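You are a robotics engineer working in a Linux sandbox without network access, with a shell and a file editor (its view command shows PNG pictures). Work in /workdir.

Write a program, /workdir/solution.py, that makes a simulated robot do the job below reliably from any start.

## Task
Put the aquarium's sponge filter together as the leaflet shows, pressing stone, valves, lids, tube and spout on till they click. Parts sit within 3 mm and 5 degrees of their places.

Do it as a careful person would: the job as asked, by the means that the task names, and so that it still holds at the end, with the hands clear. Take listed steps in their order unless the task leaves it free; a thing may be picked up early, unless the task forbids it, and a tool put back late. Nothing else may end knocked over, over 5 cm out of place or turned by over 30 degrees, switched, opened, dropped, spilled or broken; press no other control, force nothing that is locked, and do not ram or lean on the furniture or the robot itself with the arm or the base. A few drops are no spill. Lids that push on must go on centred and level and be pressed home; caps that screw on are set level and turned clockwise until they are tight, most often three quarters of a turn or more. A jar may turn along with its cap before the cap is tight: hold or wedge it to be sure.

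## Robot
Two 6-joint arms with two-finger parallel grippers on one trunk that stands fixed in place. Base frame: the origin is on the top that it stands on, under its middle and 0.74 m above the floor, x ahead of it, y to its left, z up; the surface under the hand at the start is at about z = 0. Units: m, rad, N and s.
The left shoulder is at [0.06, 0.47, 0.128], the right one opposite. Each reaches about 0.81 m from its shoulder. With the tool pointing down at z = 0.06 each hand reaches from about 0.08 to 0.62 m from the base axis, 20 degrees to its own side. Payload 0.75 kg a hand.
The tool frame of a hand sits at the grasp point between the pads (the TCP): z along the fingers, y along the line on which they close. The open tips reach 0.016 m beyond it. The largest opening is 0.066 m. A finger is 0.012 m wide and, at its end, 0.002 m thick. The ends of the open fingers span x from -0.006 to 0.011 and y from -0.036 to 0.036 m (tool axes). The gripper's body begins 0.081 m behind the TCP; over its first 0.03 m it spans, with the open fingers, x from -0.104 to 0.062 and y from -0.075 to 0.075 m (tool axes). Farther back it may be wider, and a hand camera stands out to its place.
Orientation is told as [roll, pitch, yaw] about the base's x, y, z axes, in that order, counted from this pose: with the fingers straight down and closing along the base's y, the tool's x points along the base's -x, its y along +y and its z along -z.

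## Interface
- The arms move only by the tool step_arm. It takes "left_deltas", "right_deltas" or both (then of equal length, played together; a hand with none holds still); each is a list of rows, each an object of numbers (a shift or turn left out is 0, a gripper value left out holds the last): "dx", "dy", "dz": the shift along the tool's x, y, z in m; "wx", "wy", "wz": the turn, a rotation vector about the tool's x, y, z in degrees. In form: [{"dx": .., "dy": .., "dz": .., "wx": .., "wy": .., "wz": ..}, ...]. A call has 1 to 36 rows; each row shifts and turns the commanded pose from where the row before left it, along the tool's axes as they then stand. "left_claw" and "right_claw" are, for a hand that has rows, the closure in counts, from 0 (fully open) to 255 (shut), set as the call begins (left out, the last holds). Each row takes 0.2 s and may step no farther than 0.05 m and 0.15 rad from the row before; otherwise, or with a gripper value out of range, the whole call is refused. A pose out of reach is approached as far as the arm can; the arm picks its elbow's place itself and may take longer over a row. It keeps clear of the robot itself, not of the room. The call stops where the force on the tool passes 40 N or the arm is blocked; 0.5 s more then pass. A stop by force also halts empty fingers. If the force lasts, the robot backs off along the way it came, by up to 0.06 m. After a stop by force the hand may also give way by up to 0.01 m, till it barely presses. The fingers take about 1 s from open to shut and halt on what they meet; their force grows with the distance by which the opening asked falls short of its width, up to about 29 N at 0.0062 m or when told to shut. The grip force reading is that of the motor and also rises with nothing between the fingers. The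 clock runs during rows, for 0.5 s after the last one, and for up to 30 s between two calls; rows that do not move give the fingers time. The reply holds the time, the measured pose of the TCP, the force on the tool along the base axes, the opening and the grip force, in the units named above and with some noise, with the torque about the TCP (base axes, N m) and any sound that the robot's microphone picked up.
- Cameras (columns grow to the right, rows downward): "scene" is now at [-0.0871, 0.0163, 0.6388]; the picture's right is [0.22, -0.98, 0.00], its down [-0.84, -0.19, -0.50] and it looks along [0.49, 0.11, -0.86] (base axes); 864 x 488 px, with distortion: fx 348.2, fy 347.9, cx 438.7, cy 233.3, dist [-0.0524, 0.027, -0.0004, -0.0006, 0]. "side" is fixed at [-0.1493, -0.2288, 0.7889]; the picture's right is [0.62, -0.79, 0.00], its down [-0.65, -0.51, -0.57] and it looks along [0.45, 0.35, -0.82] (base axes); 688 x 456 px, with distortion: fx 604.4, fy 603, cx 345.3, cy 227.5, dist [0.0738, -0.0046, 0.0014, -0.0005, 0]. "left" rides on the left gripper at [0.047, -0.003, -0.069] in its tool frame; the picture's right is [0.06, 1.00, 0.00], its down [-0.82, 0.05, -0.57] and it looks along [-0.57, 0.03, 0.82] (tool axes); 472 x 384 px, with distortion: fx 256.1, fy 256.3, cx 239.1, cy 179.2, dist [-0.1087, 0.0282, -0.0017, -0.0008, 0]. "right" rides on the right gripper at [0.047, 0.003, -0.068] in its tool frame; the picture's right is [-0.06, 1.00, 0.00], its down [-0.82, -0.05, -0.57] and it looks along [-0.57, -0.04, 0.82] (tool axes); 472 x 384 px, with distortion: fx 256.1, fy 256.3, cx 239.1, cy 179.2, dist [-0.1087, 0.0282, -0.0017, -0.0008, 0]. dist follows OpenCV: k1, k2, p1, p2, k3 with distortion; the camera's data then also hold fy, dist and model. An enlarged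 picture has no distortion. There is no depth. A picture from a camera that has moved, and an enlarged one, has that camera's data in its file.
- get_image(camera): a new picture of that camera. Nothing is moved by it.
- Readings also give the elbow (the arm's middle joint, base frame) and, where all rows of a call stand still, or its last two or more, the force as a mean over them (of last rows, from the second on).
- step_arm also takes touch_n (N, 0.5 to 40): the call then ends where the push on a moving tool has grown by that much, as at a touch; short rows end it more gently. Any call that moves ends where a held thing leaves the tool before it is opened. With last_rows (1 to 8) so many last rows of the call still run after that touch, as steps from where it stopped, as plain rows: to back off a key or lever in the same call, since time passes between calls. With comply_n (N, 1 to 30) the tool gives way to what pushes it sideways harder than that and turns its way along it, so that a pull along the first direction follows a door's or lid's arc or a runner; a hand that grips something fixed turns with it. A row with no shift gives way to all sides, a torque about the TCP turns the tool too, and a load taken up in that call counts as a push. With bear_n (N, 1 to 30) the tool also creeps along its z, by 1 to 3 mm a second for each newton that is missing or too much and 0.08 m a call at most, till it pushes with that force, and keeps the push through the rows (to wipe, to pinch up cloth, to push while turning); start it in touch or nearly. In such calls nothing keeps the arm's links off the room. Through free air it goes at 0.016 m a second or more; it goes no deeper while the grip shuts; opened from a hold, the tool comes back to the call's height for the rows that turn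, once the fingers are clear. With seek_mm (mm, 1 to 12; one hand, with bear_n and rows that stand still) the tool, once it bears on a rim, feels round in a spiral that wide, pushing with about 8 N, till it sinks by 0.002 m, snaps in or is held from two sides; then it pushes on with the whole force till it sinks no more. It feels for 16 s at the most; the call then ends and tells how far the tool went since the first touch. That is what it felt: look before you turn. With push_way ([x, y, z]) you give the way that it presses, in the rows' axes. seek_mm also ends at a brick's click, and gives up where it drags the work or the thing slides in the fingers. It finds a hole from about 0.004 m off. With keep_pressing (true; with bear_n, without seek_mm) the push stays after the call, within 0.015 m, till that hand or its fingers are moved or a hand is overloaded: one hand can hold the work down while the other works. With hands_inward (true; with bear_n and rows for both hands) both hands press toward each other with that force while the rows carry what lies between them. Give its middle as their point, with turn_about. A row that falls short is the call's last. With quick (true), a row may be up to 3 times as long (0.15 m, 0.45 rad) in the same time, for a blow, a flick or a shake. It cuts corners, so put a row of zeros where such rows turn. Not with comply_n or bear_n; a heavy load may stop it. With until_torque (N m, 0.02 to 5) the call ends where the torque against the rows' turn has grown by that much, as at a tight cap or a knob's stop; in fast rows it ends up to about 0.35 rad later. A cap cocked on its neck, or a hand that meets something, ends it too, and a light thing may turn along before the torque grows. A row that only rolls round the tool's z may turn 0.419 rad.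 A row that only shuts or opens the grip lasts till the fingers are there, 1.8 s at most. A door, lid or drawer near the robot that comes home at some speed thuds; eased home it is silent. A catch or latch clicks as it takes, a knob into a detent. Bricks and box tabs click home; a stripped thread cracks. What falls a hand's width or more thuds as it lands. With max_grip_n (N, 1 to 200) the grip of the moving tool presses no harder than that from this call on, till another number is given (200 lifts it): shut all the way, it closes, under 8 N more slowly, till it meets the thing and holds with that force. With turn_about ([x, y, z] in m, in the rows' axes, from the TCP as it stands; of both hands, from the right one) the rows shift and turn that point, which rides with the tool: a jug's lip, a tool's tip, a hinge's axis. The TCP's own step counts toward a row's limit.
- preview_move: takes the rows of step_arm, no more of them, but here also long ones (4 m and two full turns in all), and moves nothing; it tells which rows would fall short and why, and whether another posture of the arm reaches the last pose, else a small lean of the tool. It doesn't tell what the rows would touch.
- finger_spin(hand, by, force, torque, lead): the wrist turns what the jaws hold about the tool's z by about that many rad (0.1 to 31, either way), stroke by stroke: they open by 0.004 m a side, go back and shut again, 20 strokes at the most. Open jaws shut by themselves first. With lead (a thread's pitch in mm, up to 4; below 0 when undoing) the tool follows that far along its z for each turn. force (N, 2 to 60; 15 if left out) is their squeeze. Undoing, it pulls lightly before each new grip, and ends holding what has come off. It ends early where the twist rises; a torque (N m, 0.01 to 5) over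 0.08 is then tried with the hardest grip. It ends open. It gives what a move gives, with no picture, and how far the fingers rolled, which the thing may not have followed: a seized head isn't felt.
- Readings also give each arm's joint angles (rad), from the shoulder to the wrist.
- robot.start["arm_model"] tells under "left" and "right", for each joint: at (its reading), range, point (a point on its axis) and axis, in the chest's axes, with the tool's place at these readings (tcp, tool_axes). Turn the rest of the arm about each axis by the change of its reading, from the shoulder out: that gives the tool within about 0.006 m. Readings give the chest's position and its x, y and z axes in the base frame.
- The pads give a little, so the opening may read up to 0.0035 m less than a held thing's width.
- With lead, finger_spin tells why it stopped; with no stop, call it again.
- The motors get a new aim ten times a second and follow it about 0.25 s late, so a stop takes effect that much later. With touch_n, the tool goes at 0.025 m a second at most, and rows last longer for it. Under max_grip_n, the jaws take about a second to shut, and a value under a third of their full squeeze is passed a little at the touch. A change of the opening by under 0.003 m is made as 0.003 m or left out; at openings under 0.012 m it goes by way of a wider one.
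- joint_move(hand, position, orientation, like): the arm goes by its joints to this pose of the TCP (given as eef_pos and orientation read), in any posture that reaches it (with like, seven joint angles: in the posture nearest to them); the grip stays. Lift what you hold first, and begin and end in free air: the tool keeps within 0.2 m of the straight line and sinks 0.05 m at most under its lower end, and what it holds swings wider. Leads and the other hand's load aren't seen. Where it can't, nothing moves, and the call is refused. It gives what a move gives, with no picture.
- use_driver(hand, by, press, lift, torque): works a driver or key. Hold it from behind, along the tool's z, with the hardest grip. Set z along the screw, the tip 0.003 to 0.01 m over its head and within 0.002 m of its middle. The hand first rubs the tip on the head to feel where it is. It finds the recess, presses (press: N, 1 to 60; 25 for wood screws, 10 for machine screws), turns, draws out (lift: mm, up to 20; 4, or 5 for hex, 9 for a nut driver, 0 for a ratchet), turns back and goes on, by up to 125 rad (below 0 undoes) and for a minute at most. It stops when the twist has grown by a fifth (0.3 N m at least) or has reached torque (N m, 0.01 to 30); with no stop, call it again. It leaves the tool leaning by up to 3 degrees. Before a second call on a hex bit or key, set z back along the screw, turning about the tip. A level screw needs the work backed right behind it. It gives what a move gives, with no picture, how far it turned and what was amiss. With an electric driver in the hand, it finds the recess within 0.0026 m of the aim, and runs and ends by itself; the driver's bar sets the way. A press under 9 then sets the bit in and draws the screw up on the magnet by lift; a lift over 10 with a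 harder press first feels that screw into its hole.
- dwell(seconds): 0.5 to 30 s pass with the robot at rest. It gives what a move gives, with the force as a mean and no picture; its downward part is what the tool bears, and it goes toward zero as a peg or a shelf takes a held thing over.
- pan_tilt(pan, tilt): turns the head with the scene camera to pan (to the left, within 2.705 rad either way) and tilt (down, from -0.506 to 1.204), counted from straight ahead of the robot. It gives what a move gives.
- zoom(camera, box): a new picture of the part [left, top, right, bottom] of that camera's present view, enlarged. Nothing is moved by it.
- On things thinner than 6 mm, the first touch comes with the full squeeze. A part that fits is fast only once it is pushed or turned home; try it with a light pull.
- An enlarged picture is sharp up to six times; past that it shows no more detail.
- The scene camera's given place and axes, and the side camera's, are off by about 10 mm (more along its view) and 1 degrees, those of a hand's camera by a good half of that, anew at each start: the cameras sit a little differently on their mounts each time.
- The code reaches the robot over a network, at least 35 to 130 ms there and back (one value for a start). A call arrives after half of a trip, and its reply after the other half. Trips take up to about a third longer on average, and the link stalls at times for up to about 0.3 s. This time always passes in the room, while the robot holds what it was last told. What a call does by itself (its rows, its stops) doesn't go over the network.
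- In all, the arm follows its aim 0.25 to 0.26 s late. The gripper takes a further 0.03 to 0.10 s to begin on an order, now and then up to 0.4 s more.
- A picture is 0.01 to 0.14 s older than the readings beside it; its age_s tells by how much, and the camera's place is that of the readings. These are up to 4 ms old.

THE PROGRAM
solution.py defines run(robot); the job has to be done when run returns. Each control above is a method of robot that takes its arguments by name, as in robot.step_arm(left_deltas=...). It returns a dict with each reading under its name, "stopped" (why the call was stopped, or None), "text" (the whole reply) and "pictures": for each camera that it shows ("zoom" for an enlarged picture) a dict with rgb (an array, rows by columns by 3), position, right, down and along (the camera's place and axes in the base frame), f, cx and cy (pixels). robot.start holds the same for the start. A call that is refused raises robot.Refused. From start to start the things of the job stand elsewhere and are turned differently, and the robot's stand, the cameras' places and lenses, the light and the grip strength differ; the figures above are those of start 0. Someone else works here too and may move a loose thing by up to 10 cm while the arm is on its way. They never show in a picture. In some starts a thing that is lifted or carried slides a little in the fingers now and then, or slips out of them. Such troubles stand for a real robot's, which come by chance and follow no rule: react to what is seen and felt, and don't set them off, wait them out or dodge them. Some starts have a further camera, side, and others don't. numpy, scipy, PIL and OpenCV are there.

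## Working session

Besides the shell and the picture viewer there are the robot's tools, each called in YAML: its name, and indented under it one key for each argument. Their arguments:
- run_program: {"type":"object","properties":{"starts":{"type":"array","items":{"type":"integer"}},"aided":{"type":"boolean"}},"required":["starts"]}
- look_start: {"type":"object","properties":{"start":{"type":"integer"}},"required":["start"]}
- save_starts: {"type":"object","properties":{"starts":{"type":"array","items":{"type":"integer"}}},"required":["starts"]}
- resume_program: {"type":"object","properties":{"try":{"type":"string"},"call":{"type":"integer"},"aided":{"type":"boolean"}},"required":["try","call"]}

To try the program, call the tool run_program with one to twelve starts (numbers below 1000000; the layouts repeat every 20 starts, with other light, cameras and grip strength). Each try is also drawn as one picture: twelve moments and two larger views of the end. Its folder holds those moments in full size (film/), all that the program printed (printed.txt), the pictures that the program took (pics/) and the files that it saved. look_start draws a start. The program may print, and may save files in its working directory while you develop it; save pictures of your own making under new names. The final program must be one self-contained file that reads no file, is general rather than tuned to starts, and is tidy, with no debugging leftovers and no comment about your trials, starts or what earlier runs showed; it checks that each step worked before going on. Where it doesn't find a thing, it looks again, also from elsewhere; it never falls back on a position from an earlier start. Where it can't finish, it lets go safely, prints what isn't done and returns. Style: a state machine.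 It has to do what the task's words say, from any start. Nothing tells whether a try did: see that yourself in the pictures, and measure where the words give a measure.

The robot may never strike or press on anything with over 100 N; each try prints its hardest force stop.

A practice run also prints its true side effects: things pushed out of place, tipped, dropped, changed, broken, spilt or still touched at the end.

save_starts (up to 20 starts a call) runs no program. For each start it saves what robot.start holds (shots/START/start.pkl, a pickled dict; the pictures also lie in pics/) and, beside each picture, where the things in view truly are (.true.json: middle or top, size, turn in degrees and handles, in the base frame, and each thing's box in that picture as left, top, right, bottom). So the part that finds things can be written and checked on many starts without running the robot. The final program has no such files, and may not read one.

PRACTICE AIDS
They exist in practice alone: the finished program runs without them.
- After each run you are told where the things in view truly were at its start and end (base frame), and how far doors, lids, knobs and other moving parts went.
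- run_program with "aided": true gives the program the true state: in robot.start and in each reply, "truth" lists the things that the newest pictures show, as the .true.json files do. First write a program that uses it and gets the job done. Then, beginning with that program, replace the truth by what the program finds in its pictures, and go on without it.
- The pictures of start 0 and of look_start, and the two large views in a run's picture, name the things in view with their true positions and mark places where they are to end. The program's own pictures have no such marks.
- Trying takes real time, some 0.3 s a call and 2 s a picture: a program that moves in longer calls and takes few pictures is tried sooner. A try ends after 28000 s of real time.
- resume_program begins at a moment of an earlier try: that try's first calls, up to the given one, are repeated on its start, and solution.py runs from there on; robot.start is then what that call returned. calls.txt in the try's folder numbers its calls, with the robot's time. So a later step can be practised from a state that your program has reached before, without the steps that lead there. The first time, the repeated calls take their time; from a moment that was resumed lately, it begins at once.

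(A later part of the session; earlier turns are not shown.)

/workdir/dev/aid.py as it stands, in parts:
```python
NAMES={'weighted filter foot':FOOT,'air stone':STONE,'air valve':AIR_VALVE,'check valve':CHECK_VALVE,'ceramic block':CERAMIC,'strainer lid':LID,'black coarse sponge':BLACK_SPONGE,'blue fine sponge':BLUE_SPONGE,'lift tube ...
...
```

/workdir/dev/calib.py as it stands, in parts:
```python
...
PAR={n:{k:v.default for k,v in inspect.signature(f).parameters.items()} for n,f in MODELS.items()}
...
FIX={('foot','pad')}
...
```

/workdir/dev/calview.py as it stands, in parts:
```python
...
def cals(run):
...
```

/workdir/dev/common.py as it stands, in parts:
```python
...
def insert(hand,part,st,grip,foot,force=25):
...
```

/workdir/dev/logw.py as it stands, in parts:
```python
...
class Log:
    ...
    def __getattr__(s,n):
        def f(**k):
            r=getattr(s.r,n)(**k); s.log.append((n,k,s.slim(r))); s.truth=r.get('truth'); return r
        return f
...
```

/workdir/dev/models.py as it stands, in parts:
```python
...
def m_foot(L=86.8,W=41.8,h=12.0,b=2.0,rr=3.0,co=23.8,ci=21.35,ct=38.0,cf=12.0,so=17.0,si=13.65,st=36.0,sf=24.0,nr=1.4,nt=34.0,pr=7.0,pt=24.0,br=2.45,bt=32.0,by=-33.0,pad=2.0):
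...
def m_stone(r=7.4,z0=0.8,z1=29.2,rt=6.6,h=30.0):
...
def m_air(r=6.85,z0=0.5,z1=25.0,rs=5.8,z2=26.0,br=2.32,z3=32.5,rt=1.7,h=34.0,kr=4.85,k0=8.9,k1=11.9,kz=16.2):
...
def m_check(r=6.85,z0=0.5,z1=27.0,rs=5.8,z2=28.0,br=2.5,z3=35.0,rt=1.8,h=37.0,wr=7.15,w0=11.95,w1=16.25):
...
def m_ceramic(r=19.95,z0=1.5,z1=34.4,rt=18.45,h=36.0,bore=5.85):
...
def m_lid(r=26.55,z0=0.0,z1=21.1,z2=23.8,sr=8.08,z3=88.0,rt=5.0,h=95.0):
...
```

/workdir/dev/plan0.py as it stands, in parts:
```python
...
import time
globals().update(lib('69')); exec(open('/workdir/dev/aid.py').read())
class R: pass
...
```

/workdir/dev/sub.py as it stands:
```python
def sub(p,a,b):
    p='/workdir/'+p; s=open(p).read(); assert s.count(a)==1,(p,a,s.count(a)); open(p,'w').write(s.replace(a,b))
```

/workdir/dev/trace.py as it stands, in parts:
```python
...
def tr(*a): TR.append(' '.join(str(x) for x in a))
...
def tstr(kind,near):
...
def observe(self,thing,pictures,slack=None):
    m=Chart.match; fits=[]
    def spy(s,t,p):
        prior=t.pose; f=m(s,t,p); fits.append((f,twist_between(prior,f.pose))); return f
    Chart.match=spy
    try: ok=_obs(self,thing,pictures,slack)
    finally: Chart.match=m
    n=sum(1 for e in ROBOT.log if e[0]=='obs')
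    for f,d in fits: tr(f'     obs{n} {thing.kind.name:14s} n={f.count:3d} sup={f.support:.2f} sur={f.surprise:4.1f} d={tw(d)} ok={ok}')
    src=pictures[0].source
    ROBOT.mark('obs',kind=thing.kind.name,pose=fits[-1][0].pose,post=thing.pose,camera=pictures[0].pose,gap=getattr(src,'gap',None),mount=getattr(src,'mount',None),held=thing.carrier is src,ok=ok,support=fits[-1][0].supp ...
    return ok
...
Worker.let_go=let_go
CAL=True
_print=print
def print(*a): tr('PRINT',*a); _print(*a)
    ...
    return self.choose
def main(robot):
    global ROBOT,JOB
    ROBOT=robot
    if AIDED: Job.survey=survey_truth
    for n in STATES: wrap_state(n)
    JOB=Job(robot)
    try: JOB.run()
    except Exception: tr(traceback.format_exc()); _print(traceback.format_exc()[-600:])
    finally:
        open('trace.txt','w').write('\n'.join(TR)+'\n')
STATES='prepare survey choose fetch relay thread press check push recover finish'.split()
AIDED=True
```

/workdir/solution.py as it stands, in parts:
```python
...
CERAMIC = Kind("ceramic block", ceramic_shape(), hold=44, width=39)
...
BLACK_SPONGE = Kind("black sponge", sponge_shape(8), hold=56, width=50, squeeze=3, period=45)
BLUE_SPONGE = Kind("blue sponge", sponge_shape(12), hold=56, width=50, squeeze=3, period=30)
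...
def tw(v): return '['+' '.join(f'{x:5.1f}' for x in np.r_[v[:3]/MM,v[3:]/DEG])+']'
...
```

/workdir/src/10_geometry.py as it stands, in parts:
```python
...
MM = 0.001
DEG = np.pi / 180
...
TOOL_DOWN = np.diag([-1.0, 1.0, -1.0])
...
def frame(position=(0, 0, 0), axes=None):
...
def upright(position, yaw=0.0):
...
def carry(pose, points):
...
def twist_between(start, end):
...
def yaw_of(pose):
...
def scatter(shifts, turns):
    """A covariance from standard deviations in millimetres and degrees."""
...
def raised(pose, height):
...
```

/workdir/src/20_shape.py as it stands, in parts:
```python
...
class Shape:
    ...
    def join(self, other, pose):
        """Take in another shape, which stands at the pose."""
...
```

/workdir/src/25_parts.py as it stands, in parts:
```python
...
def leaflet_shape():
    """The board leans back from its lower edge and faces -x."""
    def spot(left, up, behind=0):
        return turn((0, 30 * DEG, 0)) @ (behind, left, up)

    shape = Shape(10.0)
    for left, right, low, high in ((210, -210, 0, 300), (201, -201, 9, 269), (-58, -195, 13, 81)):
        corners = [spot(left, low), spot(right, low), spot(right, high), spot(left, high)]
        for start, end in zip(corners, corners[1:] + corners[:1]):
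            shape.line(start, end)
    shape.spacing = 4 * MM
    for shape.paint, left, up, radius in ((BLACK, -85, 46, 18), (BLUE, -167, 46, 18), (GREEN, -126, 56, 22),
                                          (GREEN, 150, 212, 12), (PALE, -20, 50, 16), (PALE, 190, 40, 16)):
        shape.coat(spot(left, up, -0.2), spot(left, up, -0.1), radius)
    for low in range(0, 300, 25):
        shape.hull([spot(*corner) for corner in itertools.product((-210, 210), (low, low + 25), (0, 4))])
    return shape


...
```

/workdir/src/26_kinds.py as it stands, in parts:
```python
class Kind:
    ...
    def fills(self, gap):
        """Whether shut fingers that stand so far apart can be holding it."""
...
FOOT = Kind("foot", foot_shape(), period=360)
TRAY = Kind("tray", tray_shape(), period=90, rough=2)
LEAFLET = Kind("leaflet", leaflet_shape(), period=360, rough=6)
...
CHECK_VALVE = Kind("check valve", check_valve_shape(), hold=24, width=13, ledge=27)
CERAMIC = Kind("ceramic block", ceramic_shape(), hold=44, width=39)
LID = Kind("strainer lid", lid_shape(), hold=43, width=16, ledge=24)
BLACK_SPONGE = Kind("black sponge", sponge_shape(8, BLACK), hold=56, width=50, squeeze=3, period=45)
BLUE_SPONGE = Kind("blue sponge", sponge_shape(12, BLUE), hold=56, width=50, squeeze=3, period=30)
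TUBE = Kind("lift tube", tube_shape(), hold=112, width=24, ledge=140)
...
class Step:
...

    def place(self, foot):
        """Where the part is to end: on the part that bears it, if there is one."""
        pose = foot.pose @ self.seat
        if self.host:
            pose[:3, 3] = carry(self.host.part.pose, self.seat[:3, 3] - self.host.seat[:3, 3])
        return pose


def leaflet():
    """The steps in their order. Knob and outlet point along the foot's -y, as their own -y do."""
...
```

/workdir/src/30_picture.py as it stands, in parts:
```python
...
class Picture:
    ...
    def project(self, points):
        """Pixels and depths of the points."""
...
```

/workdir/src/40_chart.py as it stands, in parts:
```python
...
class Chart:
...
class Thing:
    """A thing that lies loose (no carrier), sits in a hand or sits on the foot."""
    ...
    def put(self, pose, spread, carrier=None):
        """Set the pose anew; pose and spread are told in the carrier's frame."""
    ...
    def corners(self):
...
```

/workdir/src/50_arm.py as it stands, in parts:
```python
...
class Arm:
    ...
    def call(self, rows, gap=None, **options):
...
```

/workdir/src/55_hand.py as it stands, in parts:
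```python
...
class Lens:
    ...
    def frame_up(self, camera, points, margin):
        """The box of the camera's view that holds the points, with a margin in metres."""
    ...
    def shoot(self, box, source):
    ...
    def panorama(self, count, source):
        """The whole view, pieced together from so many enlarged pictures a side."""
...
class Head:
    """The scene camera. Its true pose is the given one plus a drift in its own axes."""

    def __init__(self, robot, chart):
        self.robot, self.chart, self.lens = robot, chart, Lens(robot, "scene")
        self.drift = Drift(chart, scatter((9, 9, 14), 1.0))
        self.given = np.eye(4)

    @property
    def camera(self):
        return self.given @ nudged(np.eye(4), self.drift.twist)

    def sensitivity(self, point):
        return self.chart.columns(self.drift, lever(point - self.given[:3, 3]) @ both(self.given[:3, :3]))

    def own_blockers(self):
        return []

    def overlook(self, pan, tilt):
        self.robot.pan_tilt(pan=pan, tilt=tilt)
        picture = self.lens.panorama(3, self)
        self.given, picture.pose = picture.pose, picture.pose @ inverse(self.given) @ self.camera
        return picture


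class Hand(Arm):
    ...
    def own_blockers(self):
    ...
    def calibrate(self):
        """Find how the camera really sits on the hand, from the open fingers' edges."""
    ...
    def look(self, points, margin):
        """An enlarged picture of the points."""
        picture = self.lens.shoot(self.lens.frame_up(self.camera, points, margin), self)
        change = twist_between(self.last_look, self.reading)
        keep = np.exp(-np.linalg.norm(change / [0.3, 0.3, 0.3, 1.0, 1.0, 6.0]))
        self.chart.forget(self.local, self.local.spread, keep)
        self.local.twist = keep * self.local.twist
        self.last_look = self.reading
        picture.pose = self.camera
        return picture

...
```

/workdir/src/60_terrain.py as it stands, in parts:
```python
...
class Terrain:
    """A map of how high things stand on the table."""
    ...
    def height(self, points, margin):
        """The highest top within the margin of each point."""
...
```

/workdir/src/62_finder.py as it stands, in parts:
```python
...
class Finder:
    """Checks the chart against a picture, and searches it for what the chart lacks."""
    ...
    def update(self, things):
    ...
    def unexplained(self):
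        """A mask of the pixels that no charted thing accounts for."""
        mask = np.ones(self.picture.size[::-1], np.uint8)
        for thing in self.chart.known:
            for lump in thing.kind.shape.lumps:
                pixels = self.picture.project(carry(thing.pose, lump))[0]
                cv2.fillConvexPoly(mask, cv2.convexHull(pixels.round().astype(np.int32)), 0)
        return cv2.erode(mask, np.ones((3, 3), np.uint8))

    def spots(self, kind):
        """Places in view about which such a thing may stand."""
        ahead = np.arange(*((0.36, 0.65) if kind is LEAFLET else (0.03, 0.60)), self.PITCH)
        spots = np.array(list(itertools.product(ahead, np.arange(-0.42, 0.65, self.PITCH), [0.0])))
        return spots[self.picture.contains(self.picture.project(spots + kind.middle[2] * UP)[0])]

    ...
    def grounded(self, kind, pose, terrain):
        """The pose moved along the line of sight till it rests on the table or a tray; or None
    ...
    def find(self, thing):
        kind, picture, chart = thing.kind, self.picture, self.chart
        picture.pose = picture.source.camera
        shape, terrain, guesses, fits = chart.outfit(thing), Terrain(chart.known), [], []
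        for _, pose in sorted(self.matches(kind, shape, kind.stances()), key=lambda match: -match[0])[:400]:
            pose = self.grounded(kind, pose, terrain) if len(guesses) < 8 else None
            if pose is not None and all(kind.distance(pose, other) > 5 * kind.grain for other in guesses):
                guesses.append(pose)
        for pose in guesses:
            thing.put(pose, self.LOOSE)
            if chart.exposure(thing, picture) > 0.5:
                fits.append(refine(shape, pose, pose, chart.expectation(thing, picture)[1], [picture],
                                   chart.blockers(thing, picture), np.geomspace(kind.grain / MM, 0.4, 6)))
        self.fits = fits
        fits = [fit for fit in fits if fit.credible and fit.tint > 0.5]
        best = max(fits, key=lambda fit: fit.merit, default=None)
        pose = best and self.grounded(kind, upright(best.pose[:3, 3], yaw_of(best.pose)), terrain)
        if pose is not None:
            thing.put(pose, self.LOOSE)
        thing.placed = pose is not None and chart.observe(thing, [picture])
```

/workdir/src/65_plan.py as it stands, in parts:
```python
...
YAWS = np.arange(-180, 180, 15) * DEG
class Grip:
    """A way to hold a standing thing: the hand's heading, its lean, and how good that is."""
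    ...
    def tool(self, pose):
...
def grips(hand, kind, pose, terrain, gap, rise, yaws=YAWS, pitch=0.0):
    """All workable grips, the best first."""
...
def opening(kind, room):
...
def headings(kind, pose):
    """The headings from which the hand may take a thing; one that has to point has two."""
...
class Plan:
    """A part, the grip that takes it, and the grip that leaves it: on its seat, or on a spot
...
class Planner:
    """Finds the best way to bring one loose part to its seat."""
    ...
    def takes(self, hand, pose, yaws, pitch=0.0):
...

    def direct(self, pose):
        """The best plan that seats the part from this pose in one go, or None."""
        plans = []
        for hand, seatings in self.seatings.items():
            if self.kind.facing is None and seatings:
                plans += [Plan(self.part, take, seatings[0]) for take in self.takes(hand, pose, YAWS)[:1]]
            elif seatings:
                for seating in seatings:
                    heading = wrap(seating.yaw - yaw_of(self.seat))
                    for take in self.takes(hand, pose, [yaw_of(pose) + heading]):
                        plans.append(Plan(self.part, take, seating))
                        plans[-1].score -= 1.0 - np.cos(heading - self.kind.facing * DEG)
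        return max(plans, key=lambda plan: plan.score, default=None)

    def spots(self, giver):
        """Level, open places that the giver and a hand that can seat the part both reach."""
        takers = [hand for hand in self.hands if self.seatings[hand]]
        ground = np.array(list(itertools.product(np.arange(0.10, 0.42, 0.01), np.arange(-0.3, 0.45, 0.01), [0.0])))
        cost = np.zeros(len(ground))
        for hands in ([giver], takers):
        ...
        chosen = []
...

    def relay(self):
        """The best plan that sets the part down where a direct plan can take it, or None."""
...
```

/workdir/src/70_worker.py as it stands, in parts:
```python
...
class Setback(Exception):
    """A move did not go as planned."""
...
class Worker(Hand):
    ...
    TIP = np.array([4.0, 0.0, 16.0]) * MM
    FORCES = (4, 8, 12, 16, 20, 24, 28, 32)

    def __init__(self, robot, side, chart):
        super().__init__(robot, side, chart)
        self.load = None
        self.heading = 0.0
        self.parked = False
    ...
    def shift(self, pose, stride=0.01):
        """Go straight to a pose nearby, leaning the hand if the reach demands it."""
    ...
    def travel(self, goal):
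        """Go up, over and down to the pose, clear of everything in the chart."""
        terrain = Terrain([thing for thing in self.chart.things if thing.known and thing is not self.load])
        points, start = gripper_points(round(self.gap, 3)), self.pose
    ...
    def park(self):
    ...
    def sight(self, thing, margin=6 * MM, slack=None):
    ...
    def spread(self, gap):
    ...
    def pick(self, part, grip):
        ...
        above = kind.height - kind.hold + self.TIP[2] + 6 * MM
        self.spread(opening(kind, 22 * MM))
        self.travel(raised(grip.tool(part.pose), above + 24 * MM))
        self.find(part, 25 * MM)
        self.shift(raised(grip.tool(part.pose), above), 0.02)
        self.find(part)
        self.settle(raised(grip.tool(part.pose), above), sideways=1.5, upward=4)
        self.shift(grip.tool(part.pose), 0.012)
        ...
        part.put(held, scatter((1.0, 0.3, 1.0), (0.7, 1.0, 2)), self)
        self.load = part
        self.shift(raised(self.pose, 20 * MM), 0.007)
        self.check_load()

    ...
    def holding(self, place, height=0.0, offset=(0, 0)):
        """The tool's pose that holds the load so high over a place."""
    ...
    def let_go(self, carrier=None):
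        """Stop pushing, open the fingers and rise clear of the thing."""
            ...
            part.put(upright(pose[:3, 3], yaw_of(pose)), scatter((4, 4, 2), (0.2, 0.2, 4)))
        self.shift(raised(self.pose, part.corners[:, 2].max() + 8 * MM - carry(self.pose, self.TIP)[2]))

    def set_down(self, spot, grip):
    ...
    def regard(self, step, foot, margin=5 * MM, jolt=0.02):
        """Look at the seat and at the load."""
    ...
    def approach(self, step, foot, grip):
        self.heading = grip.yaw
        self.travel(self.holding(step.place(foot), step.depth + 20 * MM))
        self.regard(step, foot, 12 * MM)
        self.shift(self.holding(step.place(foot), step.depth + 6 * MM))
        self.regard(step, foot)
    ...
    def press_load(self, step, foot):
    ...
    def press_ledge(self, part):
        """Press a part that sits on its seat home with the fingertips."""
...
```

```bash
cd /workdir; cat > /tmp/ed8.py <<'EOF'
import sys; sys.path.insert(0,'/workdir/dev')
from sub import sub
sub('src/25_parts.py','((210, -210, 0, 300), (201, -201, 9, 269), (-58, -195, 13, 81))','((210, -210, 0, 300), (-58, -195, 13, 81))')
p='src/62_finder.py'
sub(p,'fit.credible and fit.tint > 0.5]','fit.credible and fit.support > 0.52 and fit.tint > 0.5]')
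sub(p,'''        for thing in self.chart.known:
            for lump in thing.kind.shape.lumps:
                pixels = self.picture.project(carry(thing.pose, lump))[0]
''','''        solids = [(thing.kind.shape, thing.pose, 0) for thing in self.chart.known]
        for shape, pose, _ in solids + self.picture.source.own_blockers():
            for lump in shape.lumps:
                pixels = self.picture.project(carry(pose, lump))[0]
''')
p='src/55_hand.py'
sub(p,'''        picture = self.lens.shoot(self.lens.frame_up(self.camera, points, margin), self)
        change''','''        return self.place(self.lens.shoot(self.lens.frame_up(self.camera, points, margin), self))

    def overlook(self):
        return self.place(self.lens.panorama(2, self))

    def place(self, picture):
        """Give the picture its pose. The farther the hand has gone, the less its last drift holds."""
        change''')
sub(p,'''    @property
    def camera(self):
        return self.pose @ self.mount
''','''    @property
    def yaw(self):
        return yaw_of(self.pose @ frame(axes=TOOL_DOWN))

    @property
    def camera(self):
        return self.pose @ self.mount
''')
p='src/65_plan.py'
s=open('/workdir/'+p).read(); a=s.index('    def direct(self'); b=s.index('    def spots(self'); c=s.index('    def relay(self')
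open('/workdir/'+p,'w').write(s[:a]+'''    def seat_with(self, take, pose):
        """The best plan that seats the part, taken so from this pose; or None."""
        plans = [Plan(self.part, take, seating) for seating in self.seatings[take.hand] if not take.pitch]
        if self.kind.facing is not None:
            heading = take.yaw - yaw_of(pose)
            plans = [plan for plan in plans if np.cos(plan.leave.yaw - yaw_of(self.seat) - heading) > 0]
            for plan in plans:
                plan.score -= 1.0 - np.cos(heading - self.kind.facing * DEG)
        return best(plans)

    def direct(self, pose):
        """The best plan that seats the part from this pose in one go, or None."""
        return best(self.seat_with(take, pose) for hand in self.hands if self.seatings[hand]
                    for take in self.takes(hand, pose, headings(self.kind, pose))[:2])

'''+s[b:c]+'''    def stand_with(self, take, pose):
        """The best plan that sets the part, taken so, down where a direct plan can take it; or None."""
        plans = []
        for spot in self.spots(take.hand):
            leaves = grips(take.hand, self.kind, frame(spot), self.terrain, opening(self.kind, 14 * MM),
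                           20 * MM, YAWS[::2], take.pitch)
            for leave in leaves[:1 if self.kind.facing is None else 3]:
                stand = upright(spot, yaw_of(pose) + leave.yaw - take.yaw)
                onward = self.direct(stand)
                if onward:
                    plans.append(Plan(self.part, take, leave, stand))
                    plans[-1].score += onward.score - onward.leave.score
        return best(plans)

    def relay(self):
        """The best plan that moves the part to where a direct plan can take it, or None."""
        pose, plan = self.part.pose, None
        for pitch, giver in itertools.product(np.array([0, 15, 25, 35]) * DEG, self.hands):
            for take in self.takes(giver, pose, headings(self.kind, pose), pitch)[:1]:
                if not plan or plan.score < take.score - 2:
                    plan = best([plan, self.stand_with(take, pose)])
        return plan


def best(plans):
    return max(filter(None, plans), key=lambda plan: plan.score, default=None)
''')
sub(p,'''        takers = [hand for hand in self.hands if self.seatings[hand]]
''','''        takers = [hand for hand in self.hands if self.seatings[hand]] or [giver]
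''')
sub('src/62_finder.py','''        best = max(fits, key=lambda fit: fit.merit, default=None)
        pose = best and self.grounded(kind, upright(best.pose[:3, 3], yaw_of(best.pose)), terrain)
''','''        fit = max(fits, key=lambda fit: fit.merit, default=None)
        pose = fit and self.grounded(kind, upright(fit.pose[:3, 3], yaw_of(fit.pose)), terrain)
''')
p='src/70_worker.py'
sub(p,'''    FORCES = (4''','''    VANTAGE = 0.19                               # a height of the TCP that clears every loose thing
    FORCES = (4''')
sub(p,'''        self.load = None
        self.heading = 0.0''','''        self.load = self.grip = None
        self.heading = 0.0''')
sub(p,'Terrain([thing for thing in self.chart.things if thing.known and thing is not self.load])','Terrain([thing for thing in self.chart.known if thing is not self.load])')
sub(p,'''        self.spread(opening(kind, 22 * MM))
        self.travel(raised(grip.tool(part.pose), above + 24 * MM))
        self.find(part, 25 * MM)
        self.shift(raised(grip.tool(part.pose), above), 0.02)
        self.find(part)
''','''        self.travel(raised(grip.tool(part.pose), self.VANTAGE - kind.hold))
        self.spread(opening(kind, 22 * MM))
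        self.find(part, 50 * MM)
        self.shift(raised(grip.tool(part.pose), above), 0.02)
        self.find(part, 15 * MM)
''')
sub(p,'''        self.load = part
        self.shift(raised(self.pose, 20 * MM), 0.007)
''','''        self.load, self.grip = part, grip
        self.shift(raised(self.pose, 24 * MM), 0.008)
''')
sub(p,'''        self.shift(raised(self.pose, part.corners[:, 2].max() + 8 * MM - carry(self.pose, self.TIP)[2]))
''','''        top = Terrain(self.chart.known).height(part.middle, 4 * MM)
        self.shift(raised(self.pose, top + 12 * MM - carry(self.pose, self.TIP)[2]))

    def withdraw(self):
        """Rise straight up from wherever the hand is, and write off a load that is gone."""
        self.call([{}] * 2)
        if self.load and not self.load.kind.fills(self.gap):
            self.load.carrier, self.load.placed, self.load = None, False, None
        if not self.load and self.gap < 20 * MM:
            self.spread(self.gap + 10 * MM)
        self.shift(raised(self.pose, max(0.0, self.VANTAGE - self.pose[2, 3])), 0.012)
''')
sub(p,'''        self.travel(self.holding(step.place(foot), step.depth + 20 * MM))
        self.regard(step, foot, 12 * MM)
''','''        top = max(thing.corners[:, 2].max() for thing in self.chart.known if thing.root is foot)
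        self.travel(self.holding(step.place(foot), max(step.depth + 20 * MM, top + 12 * MM - step.seat[2, 3])))
        self.regard(step, foot, 15 * MM)
''')
sub('src/26_kinds.py','hold=44, width=39)','hold=44, width=39, ledge=36)')
sub('src/26_kinds.py','squeeze=3, period=45)','squeeze=3, period=45, ledge=65)')
sub('src/26_kinds.py','squeeze=3, period=30)','squeeze=3, period=30, ledge=65)')
EOF
python3 /tmp/ed8.py
cat > src/90_job.py <<'EOF'


# ---------------------------------------------------------------------------
# The job, as a state machine: each state returns the next
# ---------------------------------------------------------------------------

class Job:
    SETBACKS = 14
    LOOKOUTS = (("left", 0.28, 0.36, -80), ("right", 0.28, -0.22, 80),
                ("left", 0.24, 0.10, 80), ("right", 0.24, -0.02, -80))   # hand, x, y, heading

    def __init__(self, robot):
        self.chart = Chart()
        self.head = Head(robot, self.chart)
        self.hands = [Worker(robot, side, self.chart) for side in ("left", "right")]
        self.steps = leaflet()
        self.foot = Thing(self.chart, FOOT)
        for kind in [LEAFLET, TRAY, TRAY] + sorted((step.kind for step in self.steps), key=lambda kind: -kind.radius):
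            Thing(self.chart, kind)
        self.plan = self.hand = None
        self.clicks = self.setbacks = self.pushes = 0
        self.regrip = False

    @property
    def step(self):
        return next((step for step in self.steps if not step.done), None)

    @property
    def loose(self):
        return [thing for thing in self.chart.things if not thing.carrier]

    def run(self):
        state = self.prepare
        while state:
            try:
                state = state()
            except Setback as setback:
                print("Setback:", setback)
                self.setbacks += 1
                state = self.recover if self.setbacks < self.SETBACKS else self.finish

    def prepare(self):
        """Clear the head's view, and learn how the cameras sit on the hands."""
        for hand in self.hands:
            calibrated = hand.calibrate()
            hand.park()
            if not calibrated:
                hand.calibrate()
        return self.survey

    def survey(self):
        """Chart the table from the head."""
        for hand in self.hands:
            hand.park()
        Finder(self.chart, self.head.overlook(0.3, 1.0)).update(self.loose)
        return self.choose if all(thing.known for thing in self.loose) else self.search

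    def search(self):
        """Look with the hands, from other sides, for what the head did not find."""
        for side, x, y, heading in self.LOOKOUTS:
            hand = self.hands[side == "right"]
            if not hand.load and not all(thing.known for thing in self.loose):
                hand.travel(upright((x, y, 0.28), heading * DEG) @ frame(axes=TOOL_DOWN))
                hand.spread(hand.WIDEST)
                Finder(self.chart, hand.overlook()).update(self.loose)
                hand.park()
        return self.choose

    def choose(self):
        """Plan the next step."""
        step = self.step
        if step is None:
            return self.finish
        if not self.foot.known:
            raise Setback("the foot is nowhere to be seen")
        planners = [Planner(self.hands, self.chart.known, part, step, step.place(self.foot))
                    for part in self.chart.known if part.kind is step.kind and part.carrier is not self.foot]
        if self.hand and self.hand.load:
            planner = next(planner for planner in planners if planner.part is self.hand.load)
            hold = Grip(self.hand, step.kind, self.hand.yaw, self.hand.grip.pitch), planner.part.pose
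            self.plan = (not self.regrip and planner.seat_with(*hold)) or planner.stand_with(*hold)
        else:
            self.plan = (best(planner.direct(planner.part.pose) for planner in planners)
                         or best(planner.relay() for planner in planners))
        if not self.plan:
            raise Setback(f"no way is seen to bring the {step.kind.name}")
        self.hand = self.plan.take.hand
        return self.fetch

    def fetch(self):
        for hand in self.hands:
            if hand is not self.hand:
                hand.park()
        if not self.hand.load:
            self.hand.pick(self.plan.part, self.plan.take)
            self.regrip = False
        return self.thread if self.plan.spot is None else self.relay

    def relay(self):
        self.hand.set_down(self.plan.spot, self.plan.leave)
        return self.choose

    def thread(self):
        self.hand.approach(self.step, self.foot, self.plan.leave)
        self.clicks, self.pushes, self.regrip = self.hand.clicks, 0, True
        self.hand.thread(self.step, self.foot)
        self.step.part = self.hand.load
        return self.press

    def press(self):
        if self.hand.clicks == self.clicks:
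            self.hand.press_load(self.step, self.foot)
        return self.release

    def release(self):
        self.hand.let_go(self.foot)
        return self.check

    def check(self):
        """See whether the part is home: by its click, or else by where it sits."""
        step, hand, part = self.step, self.hand, self.step.part
        clicked = hand.clicks > self.clicks
        part.put(step.seated(part), scatter((1, 1, 1.5), (1, 1, 3)), self.foot)
        hand.sight(self.foot, 5 * MM, hand.NUDGE)
        seen = hand.sight(part, 12 * MM, scatter((1, 1, 6), 2))
        sunk = seen and part.relative[2, 3] - step.seat[2, 3] < 2.5 * MM
        if not clicked and (step.clicks or not sunk) and seen and self.pushes < 2:
            return self.push
        if not clicked and not sunk:
            part.carrier, part.placed, step.part = None, False, None
            raise Setback(f"the {step.kind.name} is not on its seat")
        part.put(step.seated(part), scatter(0.5, (0.4, 0.4, 2)), self.foot)
        step.done = True
        return self.choose

    def push(self):
        self.pushes += 1
        self.hand.press_ledge(self.step.part)
        return self.check

    def recover(self):
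        """After a setback, get clear and look at everything anew."""
        if self.hand and self.hand.load and self.hand.load is self.step.part:
            return self.release
        for hand in self.hands:
            if not hand.parked:
                hand.withdraw()
        return self.survey

    def finish(self):
        for hand in self.hands:
            hand.park()
        for step in self.steps:
            if not step.done:
                print("Not done:", step.kind.name)


def run(robot):
    Job(robot).run()
EOF
cat > /tmp/ed9.py <<'EOF'
import sys; sys.path.insert(0,'/workdir/dev')
from sub import sub
sub('src/26_kinds.py','''    def place(self, foot):''','''    def seated(self, part):
        """The pose on the foot of a part that is home, turned as it is."""
        return self.seat @ upright((0, 0, 0), yaw_of(part.relative))

    def place(self, foot):''')
p='dev/trace.py'
sub(p,'CAL=True','CAL=False')
sub(p,'AIDED=True','AIDED=False')
sub(p,"'prepare survey choose fetch relay thread press check push recover finish'","'prepare survey search choose fetch relay thread press release check push recover finish'")
sub(p,"sup={f.support:.2f} sur=","sup={f.support:.2f} tint={f.tint:.2f} sur=")
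sub(p,"def main(robot):","""_find=Finder.find
def find(self,thing):
    _find(self,thing); fs=sorted(self.fits,key=lambda f:-f.merit)
    tr(f'   find {thing.kind.name} {thing.known} {thing.pose[:3,3]/MM} {yaw_of(thing.pose)/DEG:.0f}',' '.join(f'{f.support:.2f}/{f.tint:.2f}' for f in fs[:3]),tstr(thing.kind,thing.pose[:3,3]))
Finder.find=find
LAST={}
def watch(truth,t):
    seen={}
    for x in truth or []:
        if x['name'] in NAMES: seen.setdefault(x['name'],[]).append(x)
    held=[h.load.kind for h in JOB.hands if h.load] if 'JOB' in globals() else []
    for n,xs in seen.items():
        old=LAST.setdefault(n,[]); cap=2 if n in('ceramic block','strainer lid') else 1
        for x in xs:
            c=np.array(x['centre']); d=[np.linalg.norm(c-np.array(o['centre'])) for o in old]
            if len(old)<cap and (not d or min(d)>0.03): old.append(x); continue
            i=int(np.argmin(d))
            if (d[i]>0.004 or abs(x['tilt']-old[i]['tilt'])>10) and NAMES[n] not in held: tr(f"   MOVED t={t} {n} {old[i]['centre']} yaw {old[i]['yaw']} -> {x['centre']} yaw {x['yaw']} tilt {x['tilt']}"); old[i]=x
            elif NAMES[n] in held: old[i]=x
Log.watch=staticmethod(watch)
def main(robot):""")
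sub('dev/logw.py',"s.truth=r.get('truth'); return r","s.truth=r.get('truth'); s.watch(s.truth,r.get('t')); return r")
EOF
python3 /tmp/ed9.py; python3 dev/build.py 99 dev/logw.py dev/aid.py dev/trace.py; python3 -c "import solution"; cat dev/plan0.py
```

```text
from io_ import *
import time
globals().update(lib('69')); exec(open('/workdir/dev/aid.py').read())
class R: pass
for s in map(int,sys.argv[1:]) if sys.argv[1:] else range(20):
    r=R(); r.start=pickle.load(open(f'/workdir/shots/{s}/start.pkl','rb'))
    d={}
    for f in glob.glob(f'/workdir/shots/{s}/pics/*.true.json'):
        for x in json.load(open(f))['things']: d[(x['name'],tuple(x['centre']))]=x
    chart=Chart(); H=[Hand(r,h,chart) for h in('left','right')]
    things=things_from_truth(chart,list(d.values())); foot=[t for t in things if t.kind is FOOT][0]
    out=[]; t0=time.time()
    for st in leaflet():
        c=[t for t in things if t.kind is st.kind and t.carrier is None]
        part=max(c,key=lambda t:t.pose[1,3]); k=st.kind
        P=Planner(H,things,part,st,foot.pose@st.seat); p=P.direct(part.pose); txt=k.name[:3]+':'
        if p is None:
            p=P.relay()
            if p is None: txt+='NONE'
            else: txt+=f'({p.spot[0,3]*1000:.0f},{p.spot[1,3]*1000:.0f},p{p.take.pitch/DEG:.0f},{-p.score:.0f})'; p=P.direct(p.spot)
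        if p: txt+=p.take.hand.side[0]+f'{-p.score:.0f}'
        if k in (CERAMIC,TUBE,SPOUT,BLUE_SPONGE) or '(' in txt or 'NONE' in txt: out.append(txt)
        part.put(st.seat,scatter(1,1),foot)
    print(s,' '.join(out),f'{time.time()-t0:.0f}s')
```

```bash
cd /workdir/dev; python3 plan0.py 0 1 2 3 4 5 6 7 8 9 > /tmp/a.txt 2>&1 & python3 plan0.py 10 11 12 13 14 15 16 17 18 19 > /tmp/b.txt 2>&1; wait; cat /tmp/a.txt /tmp/b.txt
```

```text
0 cer:l5 cer:(370,90,p35,5)l5 str:(120,-20,p0,0)l0 blu:(120,-20,p0,0)l0 lif:l3 spo:(140,-40,p0,0)l4 22s
1 cer:l5 cer:(340,100,p35,4)l5 str:(130,0,p0,0)l0 blu:(130,0,p0,0)l0 lif:l1 spo:(140,-50,p0,0)l5 20s
2 cer:l5 cer:(290,50,p35,4)l5 blu:r0 lif:(290,-10,p0,2)l2 spo:(340,10,p0,2)l6 25s
3 cer:l5 cer:(390,100,p35,4)l5 str:(130,-50,p0,0)l0 blu:(150,40,p0,0)l0 lif:(140,20,p0,0)l0 spo:(140,-40,p0,0)l5 31s
4 cer:l5 cer:(170,90,p35,5)l5 str:(130,50,p0,0)l0 blu:(130,50,p0,0)l0 lif:l3 spo:(130,10,p0,0)l4 26s
5 cer:l5 cer:(380,130,p35,4)l5 str:(140,10,p0,0)l0 blu:(150,10,p0,0)l0 lif:l3 spo:(140,-40,p0,0)l3 24s
6 cer:l5 cer:(350,80,p35,5)l5 str:(250,-10,p0,0)l0 blu:(250,-10,p0,0)l0 lif:(170,-20,p0,0)l0 spo:(360,20,p15,2)l6 29s
7 cer:l5 cer:(380,90,p35,4)l5 str:(120,-20,p0,0)l0 blu:(120,20,p0,0)l0 lif:l1 spo:(140,-40,p0,3)l6 23s
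8 cer:l5 cer:(390,190,p35,7)l5 str:(130,0,p0,0)l0 blu:(140,10,p0,0)l0 lif:l3 spo:(140,-50,p0,0)l5 25s
9 cer:l5 cer:(380,110,p35,5)l5 str:(120,-30,p0,1)l0 blu:(120,-30,p0,0)l0 lif:l3 spo:(120,-50,p0,0)l4 23s
10 cer:l5 cer:(380,90,p35,4)l5 str:(140,20,p0,0)l0 blu:(130,50,p0,0)l0 lif:(170,-10,p0,0)l0 spo:(140,-20,p0,0)l5 25s
11 cer:l5 cer:(390,100,p35,4)l5 blu:(130,0,p0,0)l0 lif:l3 spo:(140,-50,p0,3)l7 21s
12 cer:l5 cer:(320,60,p35,4)l5 blu:(300,0,p0,0)l0 lif:(160,-20,p0,0)l0 spo:(330,10,p0,3)l4 30s
13 cer:l5 cer:(120,200,p35,4)l5 str:(130,50,p0,0)l0 blu:(130,30,p0,0)l0 lif:l4 spo:(140,-40,p0,3)l6 26s
14 cer:l5 cer:(170,90,p35,4)l5 str:(130,10,p0,0)l0 blu:(130,50,p0,0)l0 lif:l3 spo:(130,30,p0,0)l6 25s
15 cer:l5 cer:(220,190,p25,6)l5 str:(130,10,p0,0)l0 blu:(130,50,p0,0)l0 lif:l3 spo:(130,10,p0,0)l3 24s
16 cer:l5 cer:(320,70,p35,4)l5 str:(140,50,p0,0)l0 blu:(140,50,p0,0)l0 lif:(140,20,p0,0)l0 spo:(130,0,p0,0)l6 31s
17 cer:l5 cer:(380,120,p35,4)l5 str:(120,-30,p0,0)l0 blu:(130,0,p0,0)l0 lif:l3 spo:(140,-50,p0,0)l4 24s
18 cer:l5 cer:(210,210,p25,7)l5 str:(130,-20,p0,0)l0 blu:(130,-20,p0,0)l0 lif:l2 spo:(150,-50,p0,0)l3 21s
19 cer:l5 cer:(180,50,p35,4)l5 blu:(150,30,p0,0)l1 lif:(160,20,p0,0)l0 spo:(140,-40,p0,0)l5 29s
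```

```bash
cd /workdir/dev; cat calib.py; cat models.py | head -60
```

```text
from calview import *
import inspect, scipy.sparse as sp
from obsview import observations, pic_of, KINDS
exec(open('/workdir/dev/models.py').read())
PAR={n:{k:v.default for k,v in inspect.signature(f).parameters.items()} for n,f in MODELS.items()}
P0={n:dict(p) for n,p in PAR.items()}
FIX={('foot','pad')}
TIGHT={'h':0.15,'ct':0.1,'cf':0.3,'pt':0.3,'nt':0.3,'nr':0.2}
def make_views(runs,loose=3):
    V=[]; offs={}
    for run in runs:
        for c in cals(run):
            items=[dict(kind='foot',pose=np.eye(4),key=None)]; bl=[]
            back=inverse(c['foot'])
            for i,P in c['seated']+[(c['step'],c['part'])]:
                st=STEPS[i]; rel=back@P; pose=st.seat@upright((0,0,0),yaw_of(rel))
                if st.kind.name in MODELS and not (c['tag']=='held' and i==c['step'] and st.kind is CERAMIC):
                    offs.setdefault((run,i),dict(pose=pose,prior=pose,spread=scatter(*( ((0.8,0.8,0.02),(0.05,0.05,5)) if st.kind is CERAMIC else ((0.1,0.1,0.05),(0.1,0.1,5))))))
                    items.append(dict(kind=st.kind.name,key=(run,i)))
                else: bl.append((st.kind.shape,rel,1.0*MM))
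            cam=back@c['camera']; pics=pics_of(c)
            V.append(dict(items=items,cam=cam,prior=cam,pics=pics,bl=bl,gap=c['gap'],mount=c['mount'],name=f"{run}:{c['step']}{c['tag'][0]}",spread=scatter(4,1.5)))
        O=[o for o in observations(run) if o['ok'] and o['kind'] in MODELS and (o['state']=='fetch' and not o['held'] or o['kind']=='foot' and o['step']==0 and o['state']=='thread')]
        for o in O[::loose]:
            back=inverse(o['pose']); cam=back@o['camera']
            bl=[(KINDS[k].shape,back@P,0.7*MM) for k,P in o['others'] if np.linalg.norm(P[:3,3]-o['pose'][:3,3])<0.12]
            V.append(dict(items=[dict(kind=o['kind'],pose=np.eye(4),key=None)],cam=cam,prior=cam,pics=[pic_of(o)],bl=bl,gap=o['gap'],mount=o['mount'],name=f"{run}:{o['kind'][:7]}",spread=scatter(5,0.7)))
    return V,offs
def adjust(V,offs,widths,fixed=False):
    names=[] if fixed else [(n,k) for n in PAR for k in PAR[n] if (n,k) not in FIX and any(it['kind']==n for v in V for it in v['items'])]
    keys=list(offs); n=len(names); N=n+6*len(keys)+6*len(V)
    for width in widths:
        SH={m:MODELS[m](**PAR[m]) for m in PAR}; ALT={(m,k):MODELS[m](**{**PAR[m],k:PAR[m][k]+1e-4}) for m,k in names}
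        blocks=[]
        for vi,v in enumerate(V):
            poses=[it['pose'] if it['key'] is None else offs[it['key']]['pose'] for it in v['items']]
            fing=[(finger_shape(v['gap']),v['cam']@inverse(v['mount']),0.8*MM)]
            for pic in v['pics']:
                pic.pose=v['cam']
                for it,pose in zip(v['items'],poses):
                    sh=SH[it['kind']]
                    s=EdgeSamples(sh,pose,pic,fing+v['bl']+[(SH[o['kind']],p,-0.3*MM) for o,p in zip(v['items'],poses) if o is not it])
                    if len(s)<4: continue
                    eye=carry(inverse(pose),pic.eye); P=sh.outline(eye)[0]; cols=[]; vals=[]
                    for j,(m,k) in enumerate(names):
                        if m==it['kind']:
                            Q=ALT[m,k].outline(eye)[0]
                            if len(Q)==len(P): cols.append(j); vals.append(((((Q-P)[s.kept]/1e-4)@pose[:3,:3].T)*s.push).sum(1))
                    if it['key']: b=n+6*keys.index(it['key']); cols+=range(b,b+6); vals+=list(s.jacobian.T)
                    b=n+6*len(keys)+6*vi; cols+=range(b,b+6); vals+=list(-np.c_[s.push,np.cross(s.world-pic.eye,s.push)].T)
                    vals=np.array(vals).T
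                    J=sp.csr_matrix((vals.ravel(),np.tile(cols,len(s)),np.arange(len(s)+1)*len(cols)),shape=(len(s),N))
                    w=np.maximum(width*MM,0.8/s.scale)
                    blocks.append((J,*s.peaks(3*np.median(w)),w,np.full(len(s),list(PAR).index(it['kind']))))
        J=sp.vstack([b[0] for b in blocks]).tocsr(); O,S,W,KI=[np.concatenate([b[i] for b in blocks]) for i in (1,2,3,4)]
        Pm=np.zeros((N,N)); mv=np.zeros(N)
        for j,(m,k) in enumerate(names): Pm[j,j]=1/(TIGHT.get(k,1.0)*0.3)**2; mv[j]=PAR[m][k]-P0[m][k]
        for i,o in enumerate([offs[k] for k in keys]+V):
            sl=slice(n+6*i,n+6*i+6); Pm[sl,sl]=np.linalg.inv(o['spread']); mv[sl]=twist_between(o['prior'],o.get('pose',o.get('cam')))
        step=np.zeros(N)
        for _ in range(6):
            seen,cr=match_edges(O,S,J@step,W); w=J.T.multiply(cr/(2*W)**2).tocsr(); I=(w@J).toarray()+Pm
            step=np.linalg.solve(I,w@seen-Pm@mv)
        for j,(m,k) in enumerate(names): PAR[m][k]+=step[j]
        for i,o in enumerate([offs[k] for k in keys]+V):
            f='pose' if 'pose' in o else 'cam'; o[f]=nudged(o[f],step[n+6*i:n+6*i+6])
        print(width,'support',{list(PAR)[i][:7]:round(float(cr[KI==i].mean()),2) for i in np.unique(KI)},flush=True)
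if __name__=='__main__':
    V,offs=make_views(sys.argv[1:]); print(len(V),'views')
    adjust(V,offs,(1.5,1.0),fixed=True)
    adjust(V,offs,(1.0,0.7,0.5,0.4,0.3,0.25,0.2,0.2))
    for m in PAR: print(m,','.join(f'{k}={v:.2f}' for k,v in PAR[m].items()))
    for k,o in offs.items(): print(k,tw(twist_between(o['prior'],o['pose'])),end='; ' if k[1]%3<2 else '\n')
    for v in V: v['files']=None; v['pics']=[(p.rgb,p.focal,p.centre) for p in v['pics']]; v['bl']=None
    pickle.dump((PAR,V,offs),open('/tmp/calib.pkl','wb'))
"parametrised twins of the shapes, for calibration"
def m_foot(L=86.8,W=41.8,h=12.0,b=2.0,rr=3.0,co=23.8,ci=21.35,ct=38.0,cf=12.0,so=17.0,si=13.65,st=36.0,sf=24.0,nr=1.4,nt=34.0,pr=7.0,pt=24.0,br=2.45,bt=32.0,by=-33.0,pad=2.0):
    s=Shape(2.5)
    for level,side in itertools.product((b+rr,h-rr),(-1,1)):
        s.cylinder((-L,side*W,level),(L,side*W,level),rr,ends=(0,0)); s.cylinder((side*L,-W,level),(side*L,W,level),rr,ends=(0,0))
    core=np.array([L,W,(h-b)/2-rr])
    s.hull([np.multiply(c,core+rr*way)+(0,0,(h+b)/2) for c in itertools.product((-1,1),repeat=3) for way in np.eye(3)])
    for x in (-54,54):
        s.post(h,ct,co,ci,at=(x,0)); s.circle((x,0,cf),ci)
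    s.post(h,st,so,si); s.post(h,sf,si,ends=(0,1),sides=False); s.post(sf,nt,nr)
    s.post(h,pt,pr,at=(0,by)); s.post(pt,bt,br,at=(0,by),ends=(1,0))
    return s
def m_stone(r=7.4,z0=0.8,z1=29.2,rt=6.6,h=30.0):
    s=Shape(1.0); s.post(z0,z1,r,ends=(1,0)); s.post(z1,h,rt,ends=(0,1),sides=False); return s
def m_air(r=6.85,z0=0.5,z1=25.0,rs=5.8,z2=26.0,br=2.32,z3=32.5,rt=1.7,h=34.0,kr=4.85,k0=8.9,k1=11.9,kz=16.2):
    s=Shape(0.9); s.post(z0,z1,r); s.post(z1,z2,rs,ends=(0,1),sides=False); s.post(z2,z3,br,ends=(1,0)); s.post(z3,h,rt,ends=(0,1),sides=False)
    s.cylinder((0,-k0,kz),(0,-k1,kz),kr); s.cylinder((0,-6.8,kz),(0,-k0,kz),1.95,ends=(0,0)); return s
def m_check(r=6.85,z0=0.5,z1=27.0,rs=5.8,z2=28.0,br=2.5,z3=35.0,rt=1.8,h=37.0,wr=7.15,w0=11.95,w1=16.25):
    s=Shape(0.9); s.post(z0,z1,r); s.post(w0,w1,wr); s.post(z1,z2,rs,ends=(0,1),sides=False); s.post(z2,z3,br,ends=(1,0)); s.post(z3,h,rt,ends=(0,1),sides=False); return s
def m_ceramic(r=19.95,z0=1.5,z1=34.4,rt=18.45,h=36.0,bore=5.85):
    s=Shape(2.0); s.post(z0,z1,r); s.post(z1,h,rt,bore,ends=(0,1),sides=False); return s
def m_lid(r=26.55,z0=0.0,z1=21.1,z2=23.8,sr=8.08,z3=88.0,rt=5.0,h=95.0):
    s=Shape(2.0); s.post(z0,z1,r); s.post(z1,z2,20.0,ends=(0,0),sides=False); s.post(z2,z3,sr,ends=(1,0)); s.post(z3,h,rt,ends=(0,1),sides=False); return s
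def m_tube(r=12.55,z0=0.0,h=140.0,g0=10.3,g1=16.0,gr=12.55):
    s=Shape(2.0); s.post(z0,h,r); s.circle((0,0,g0),gr); s.circle((0,0,g1),gr); return s
def m_spout(cr=15.0,z0=0.0,ct=18.1,r=12.1,z1=25.9,R=9.8,y=31.1):
    s=Shape(1.5); s.post(z0,ct,cr); s.post(ct,z1,r,ends=(1,0))
    s.bend((0,-R,z1),np.array([0,R,0]),np.array([0,0,R]),r); s.cylinder((0,-R,z1+R),(0,-y,z1+R),r,ends=(0,1)); return s
MODELS={'foot':m_foot,'air stone':m_stone,'air valve':m_air,'check valve':m_check,'ceramic block':m_ceramic,'strainer lid':m_lid,'lift tube':m_tube,'spout':m_spout}
def sponge(n,R,d,z0,z1,Rt,h,hr,hd,rs):
    s=Shape(2.0); s.post(0,h,Rt-d-0.2,hr,ends=(0,0),sides=False); s.post(z0,z1,R-d,hr,ends=(0,0),sides=False); s.barrel((0,0,z0),(0,0,z1),rs)
    s.circle((0,0,z0),R,flutes=n,depth=d); s.circle((0,0,h),Rt,flutes=n,depth=d); s.circle((0,0,h),hr,flutes=n,depth=hd); return s
def m_black(R=26.0,d=2.15,z0=2.0,z1=63.0,Rt=24.5,h=65.0,hr=8.8,hd=0.65,rs=25.5): return sponge(8,R,d,z0,z1,Rt,h,hr,hd,rs)
def m_blue(R=26.0,d=2.15,z0=2.0,z1=63.0,Rt=24.5,h=65.0,hr=8.8,hd=0.65,rs=25.5): return sponge(12,R,d,z0,z1,Rt,h,hr,hd,rs)
MODELS.update({'black sponge':m_black,'blue sponge':m_blue})
```

```bash
cd /workdir/dev; python3 - <<'EOF'
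s=open('models.py').read()
s=s.replace("def m_foot(L=86.8,W=41.8,h=12.0,b=2.0,rr=3.0,co=23.8,ci=21.35,ct=38.0,cf=12.0,so=17.0,si=13.65,st=36.0,sf=24.0,nr=1.4,nt=34.0,pr=7.0,pt=24.0,br=2.45","def m_foot(L=85.8,W=40.8,h=12.0,b=1.25,rr=3.95,co=24.0,ci=21.35,ct=38.0,cf=12.0,so=17.0,si=13.65,st=35.9,sf=23.5,nr=1.4,nt=34.0,pr=6.95,pt=24.0,br=2.5")
s=s.replace("def m_stone(r=7.4,z0=0.8,z1=29.2,rt=6.6,h=30.0)","def m_stone(r=7.5,z0=0.9,z1=29.2,rt=6.6,h=30.1)")
s=s.replace("def m_air(r=6.85,z0=0.5,z1=25.0,rs=5.8,z2=26.0,br=2.32,z3=32.5,rt=1.7,h=34.0,kr=4.85,k0=8.9,k1=11.9,kz=16.2)","def m_air(r=6.95,z0=0.0,z1=25.5,rs=5.95,z2=26.3,br=2.58,z3=32.5,rt=1.75,h=34.0,kr=5.0,k0=8.95,k1=12.0,kz=16.1)")
s=s.replace("def m_check(r=6.85,z0=0.5,z1=27.0,rs=5.8,z2=28.0,br=2.5,z3=35.0,rt=1.8,h=37.0,wr=7.15,w0=11.95,w1=16.25)","def m_check(r=7.0,z0=0.5,z1=27.0,rs=6.0,z2=28.1,br=2.56,z3=35.0,rt=1.8,h=37.0,wr=7.3,w0=11.9,w1=16.55)")
s=s.replace("def m_ceramic(r=19.95,z0=1.5,z1=34.4,rt=18.45","def m_ceramic(r=20.0,z0=1.45,z1=34.3,rt=18.5")
s=s.replace("def m_lid(r=26.55,z0=0.0,z1=21.1,z2=23.8,sr=8.08","def m_lid(r=27.0,z0=0.0,z1=20.95,z2=23.2,sr=8.0")
s=s.replace("R=26.0,d=2.15,z0=2.0,z1=63.0,Rt=24.5,h=65.0,hr=8.8,hd=0.65,rs=25.5","R=25.9,d=2.1,z0=2.1,z1=63.0,Rt=24.65,h=65.0,hr=8.77,hd=0.67,rs=25.83")
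open('models.py','w').write(s)
s=open('calib.py').read()
s=s.replace("        for c in cals(run):\n","        for c in [c for c in cals(run) if c['step']>=9]:\n")
s=s.replace("(o['state']=='fetch' and not o['held'] or o['kind']=='foot' and o['step']==0 and o['state']=='thread')]","(o['state']=='fetch' and not o['held'] and o['step']>=9)]").replace("loose=3","loose=2")
s=s.replace("if (n,k) not in FIX and any","if n in ('lift tube','spout') and any")
s=s.replace("if st.kind is CERAMIC else ((0.1","if st.kind in (CERAMIC,BLACK_SPONGE,BLUE_SPONGE) else ((0.1")
s=s.replace("for m in PAR: print(m,","for m in ('lift tube','spout'): print(m,").replace("for k,o in offs.items(): print(k,tw(twist_between(o['prior'],o['pose'])),end='; ' if k[1]%3<2 else '\\n')","for k,o in offs.items(): k[1]>8 and print(k,tw(twist_between(o['prior'],o['pose'])))")
open('calib3.py','w').write(s)
EOF
timeout 550 python3 calib3.py 15_0 15_41 15_43 2>&1 | tail -12
```

```text
Traceback (most recent call last):
  File "/workdir/dev/calib3.py", line 69, in <module>
    V,offs=make_views(sys.argv[1:]); print(len(V),'views')
           ~~~~~~~~~~^^^^^^^^^^^^^^
  File "/workdir/dev/calib3.py", line 26, in make_views
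    bl=[(KINDS[k].shape,back@P,0.7*MM) for k,P in o['others'] if np.linalg.norm(P[:3,3]-o['pose'][:3,3])<0.12]
         ~~~~~^^^
KeyError: 'rinsing tray'
```

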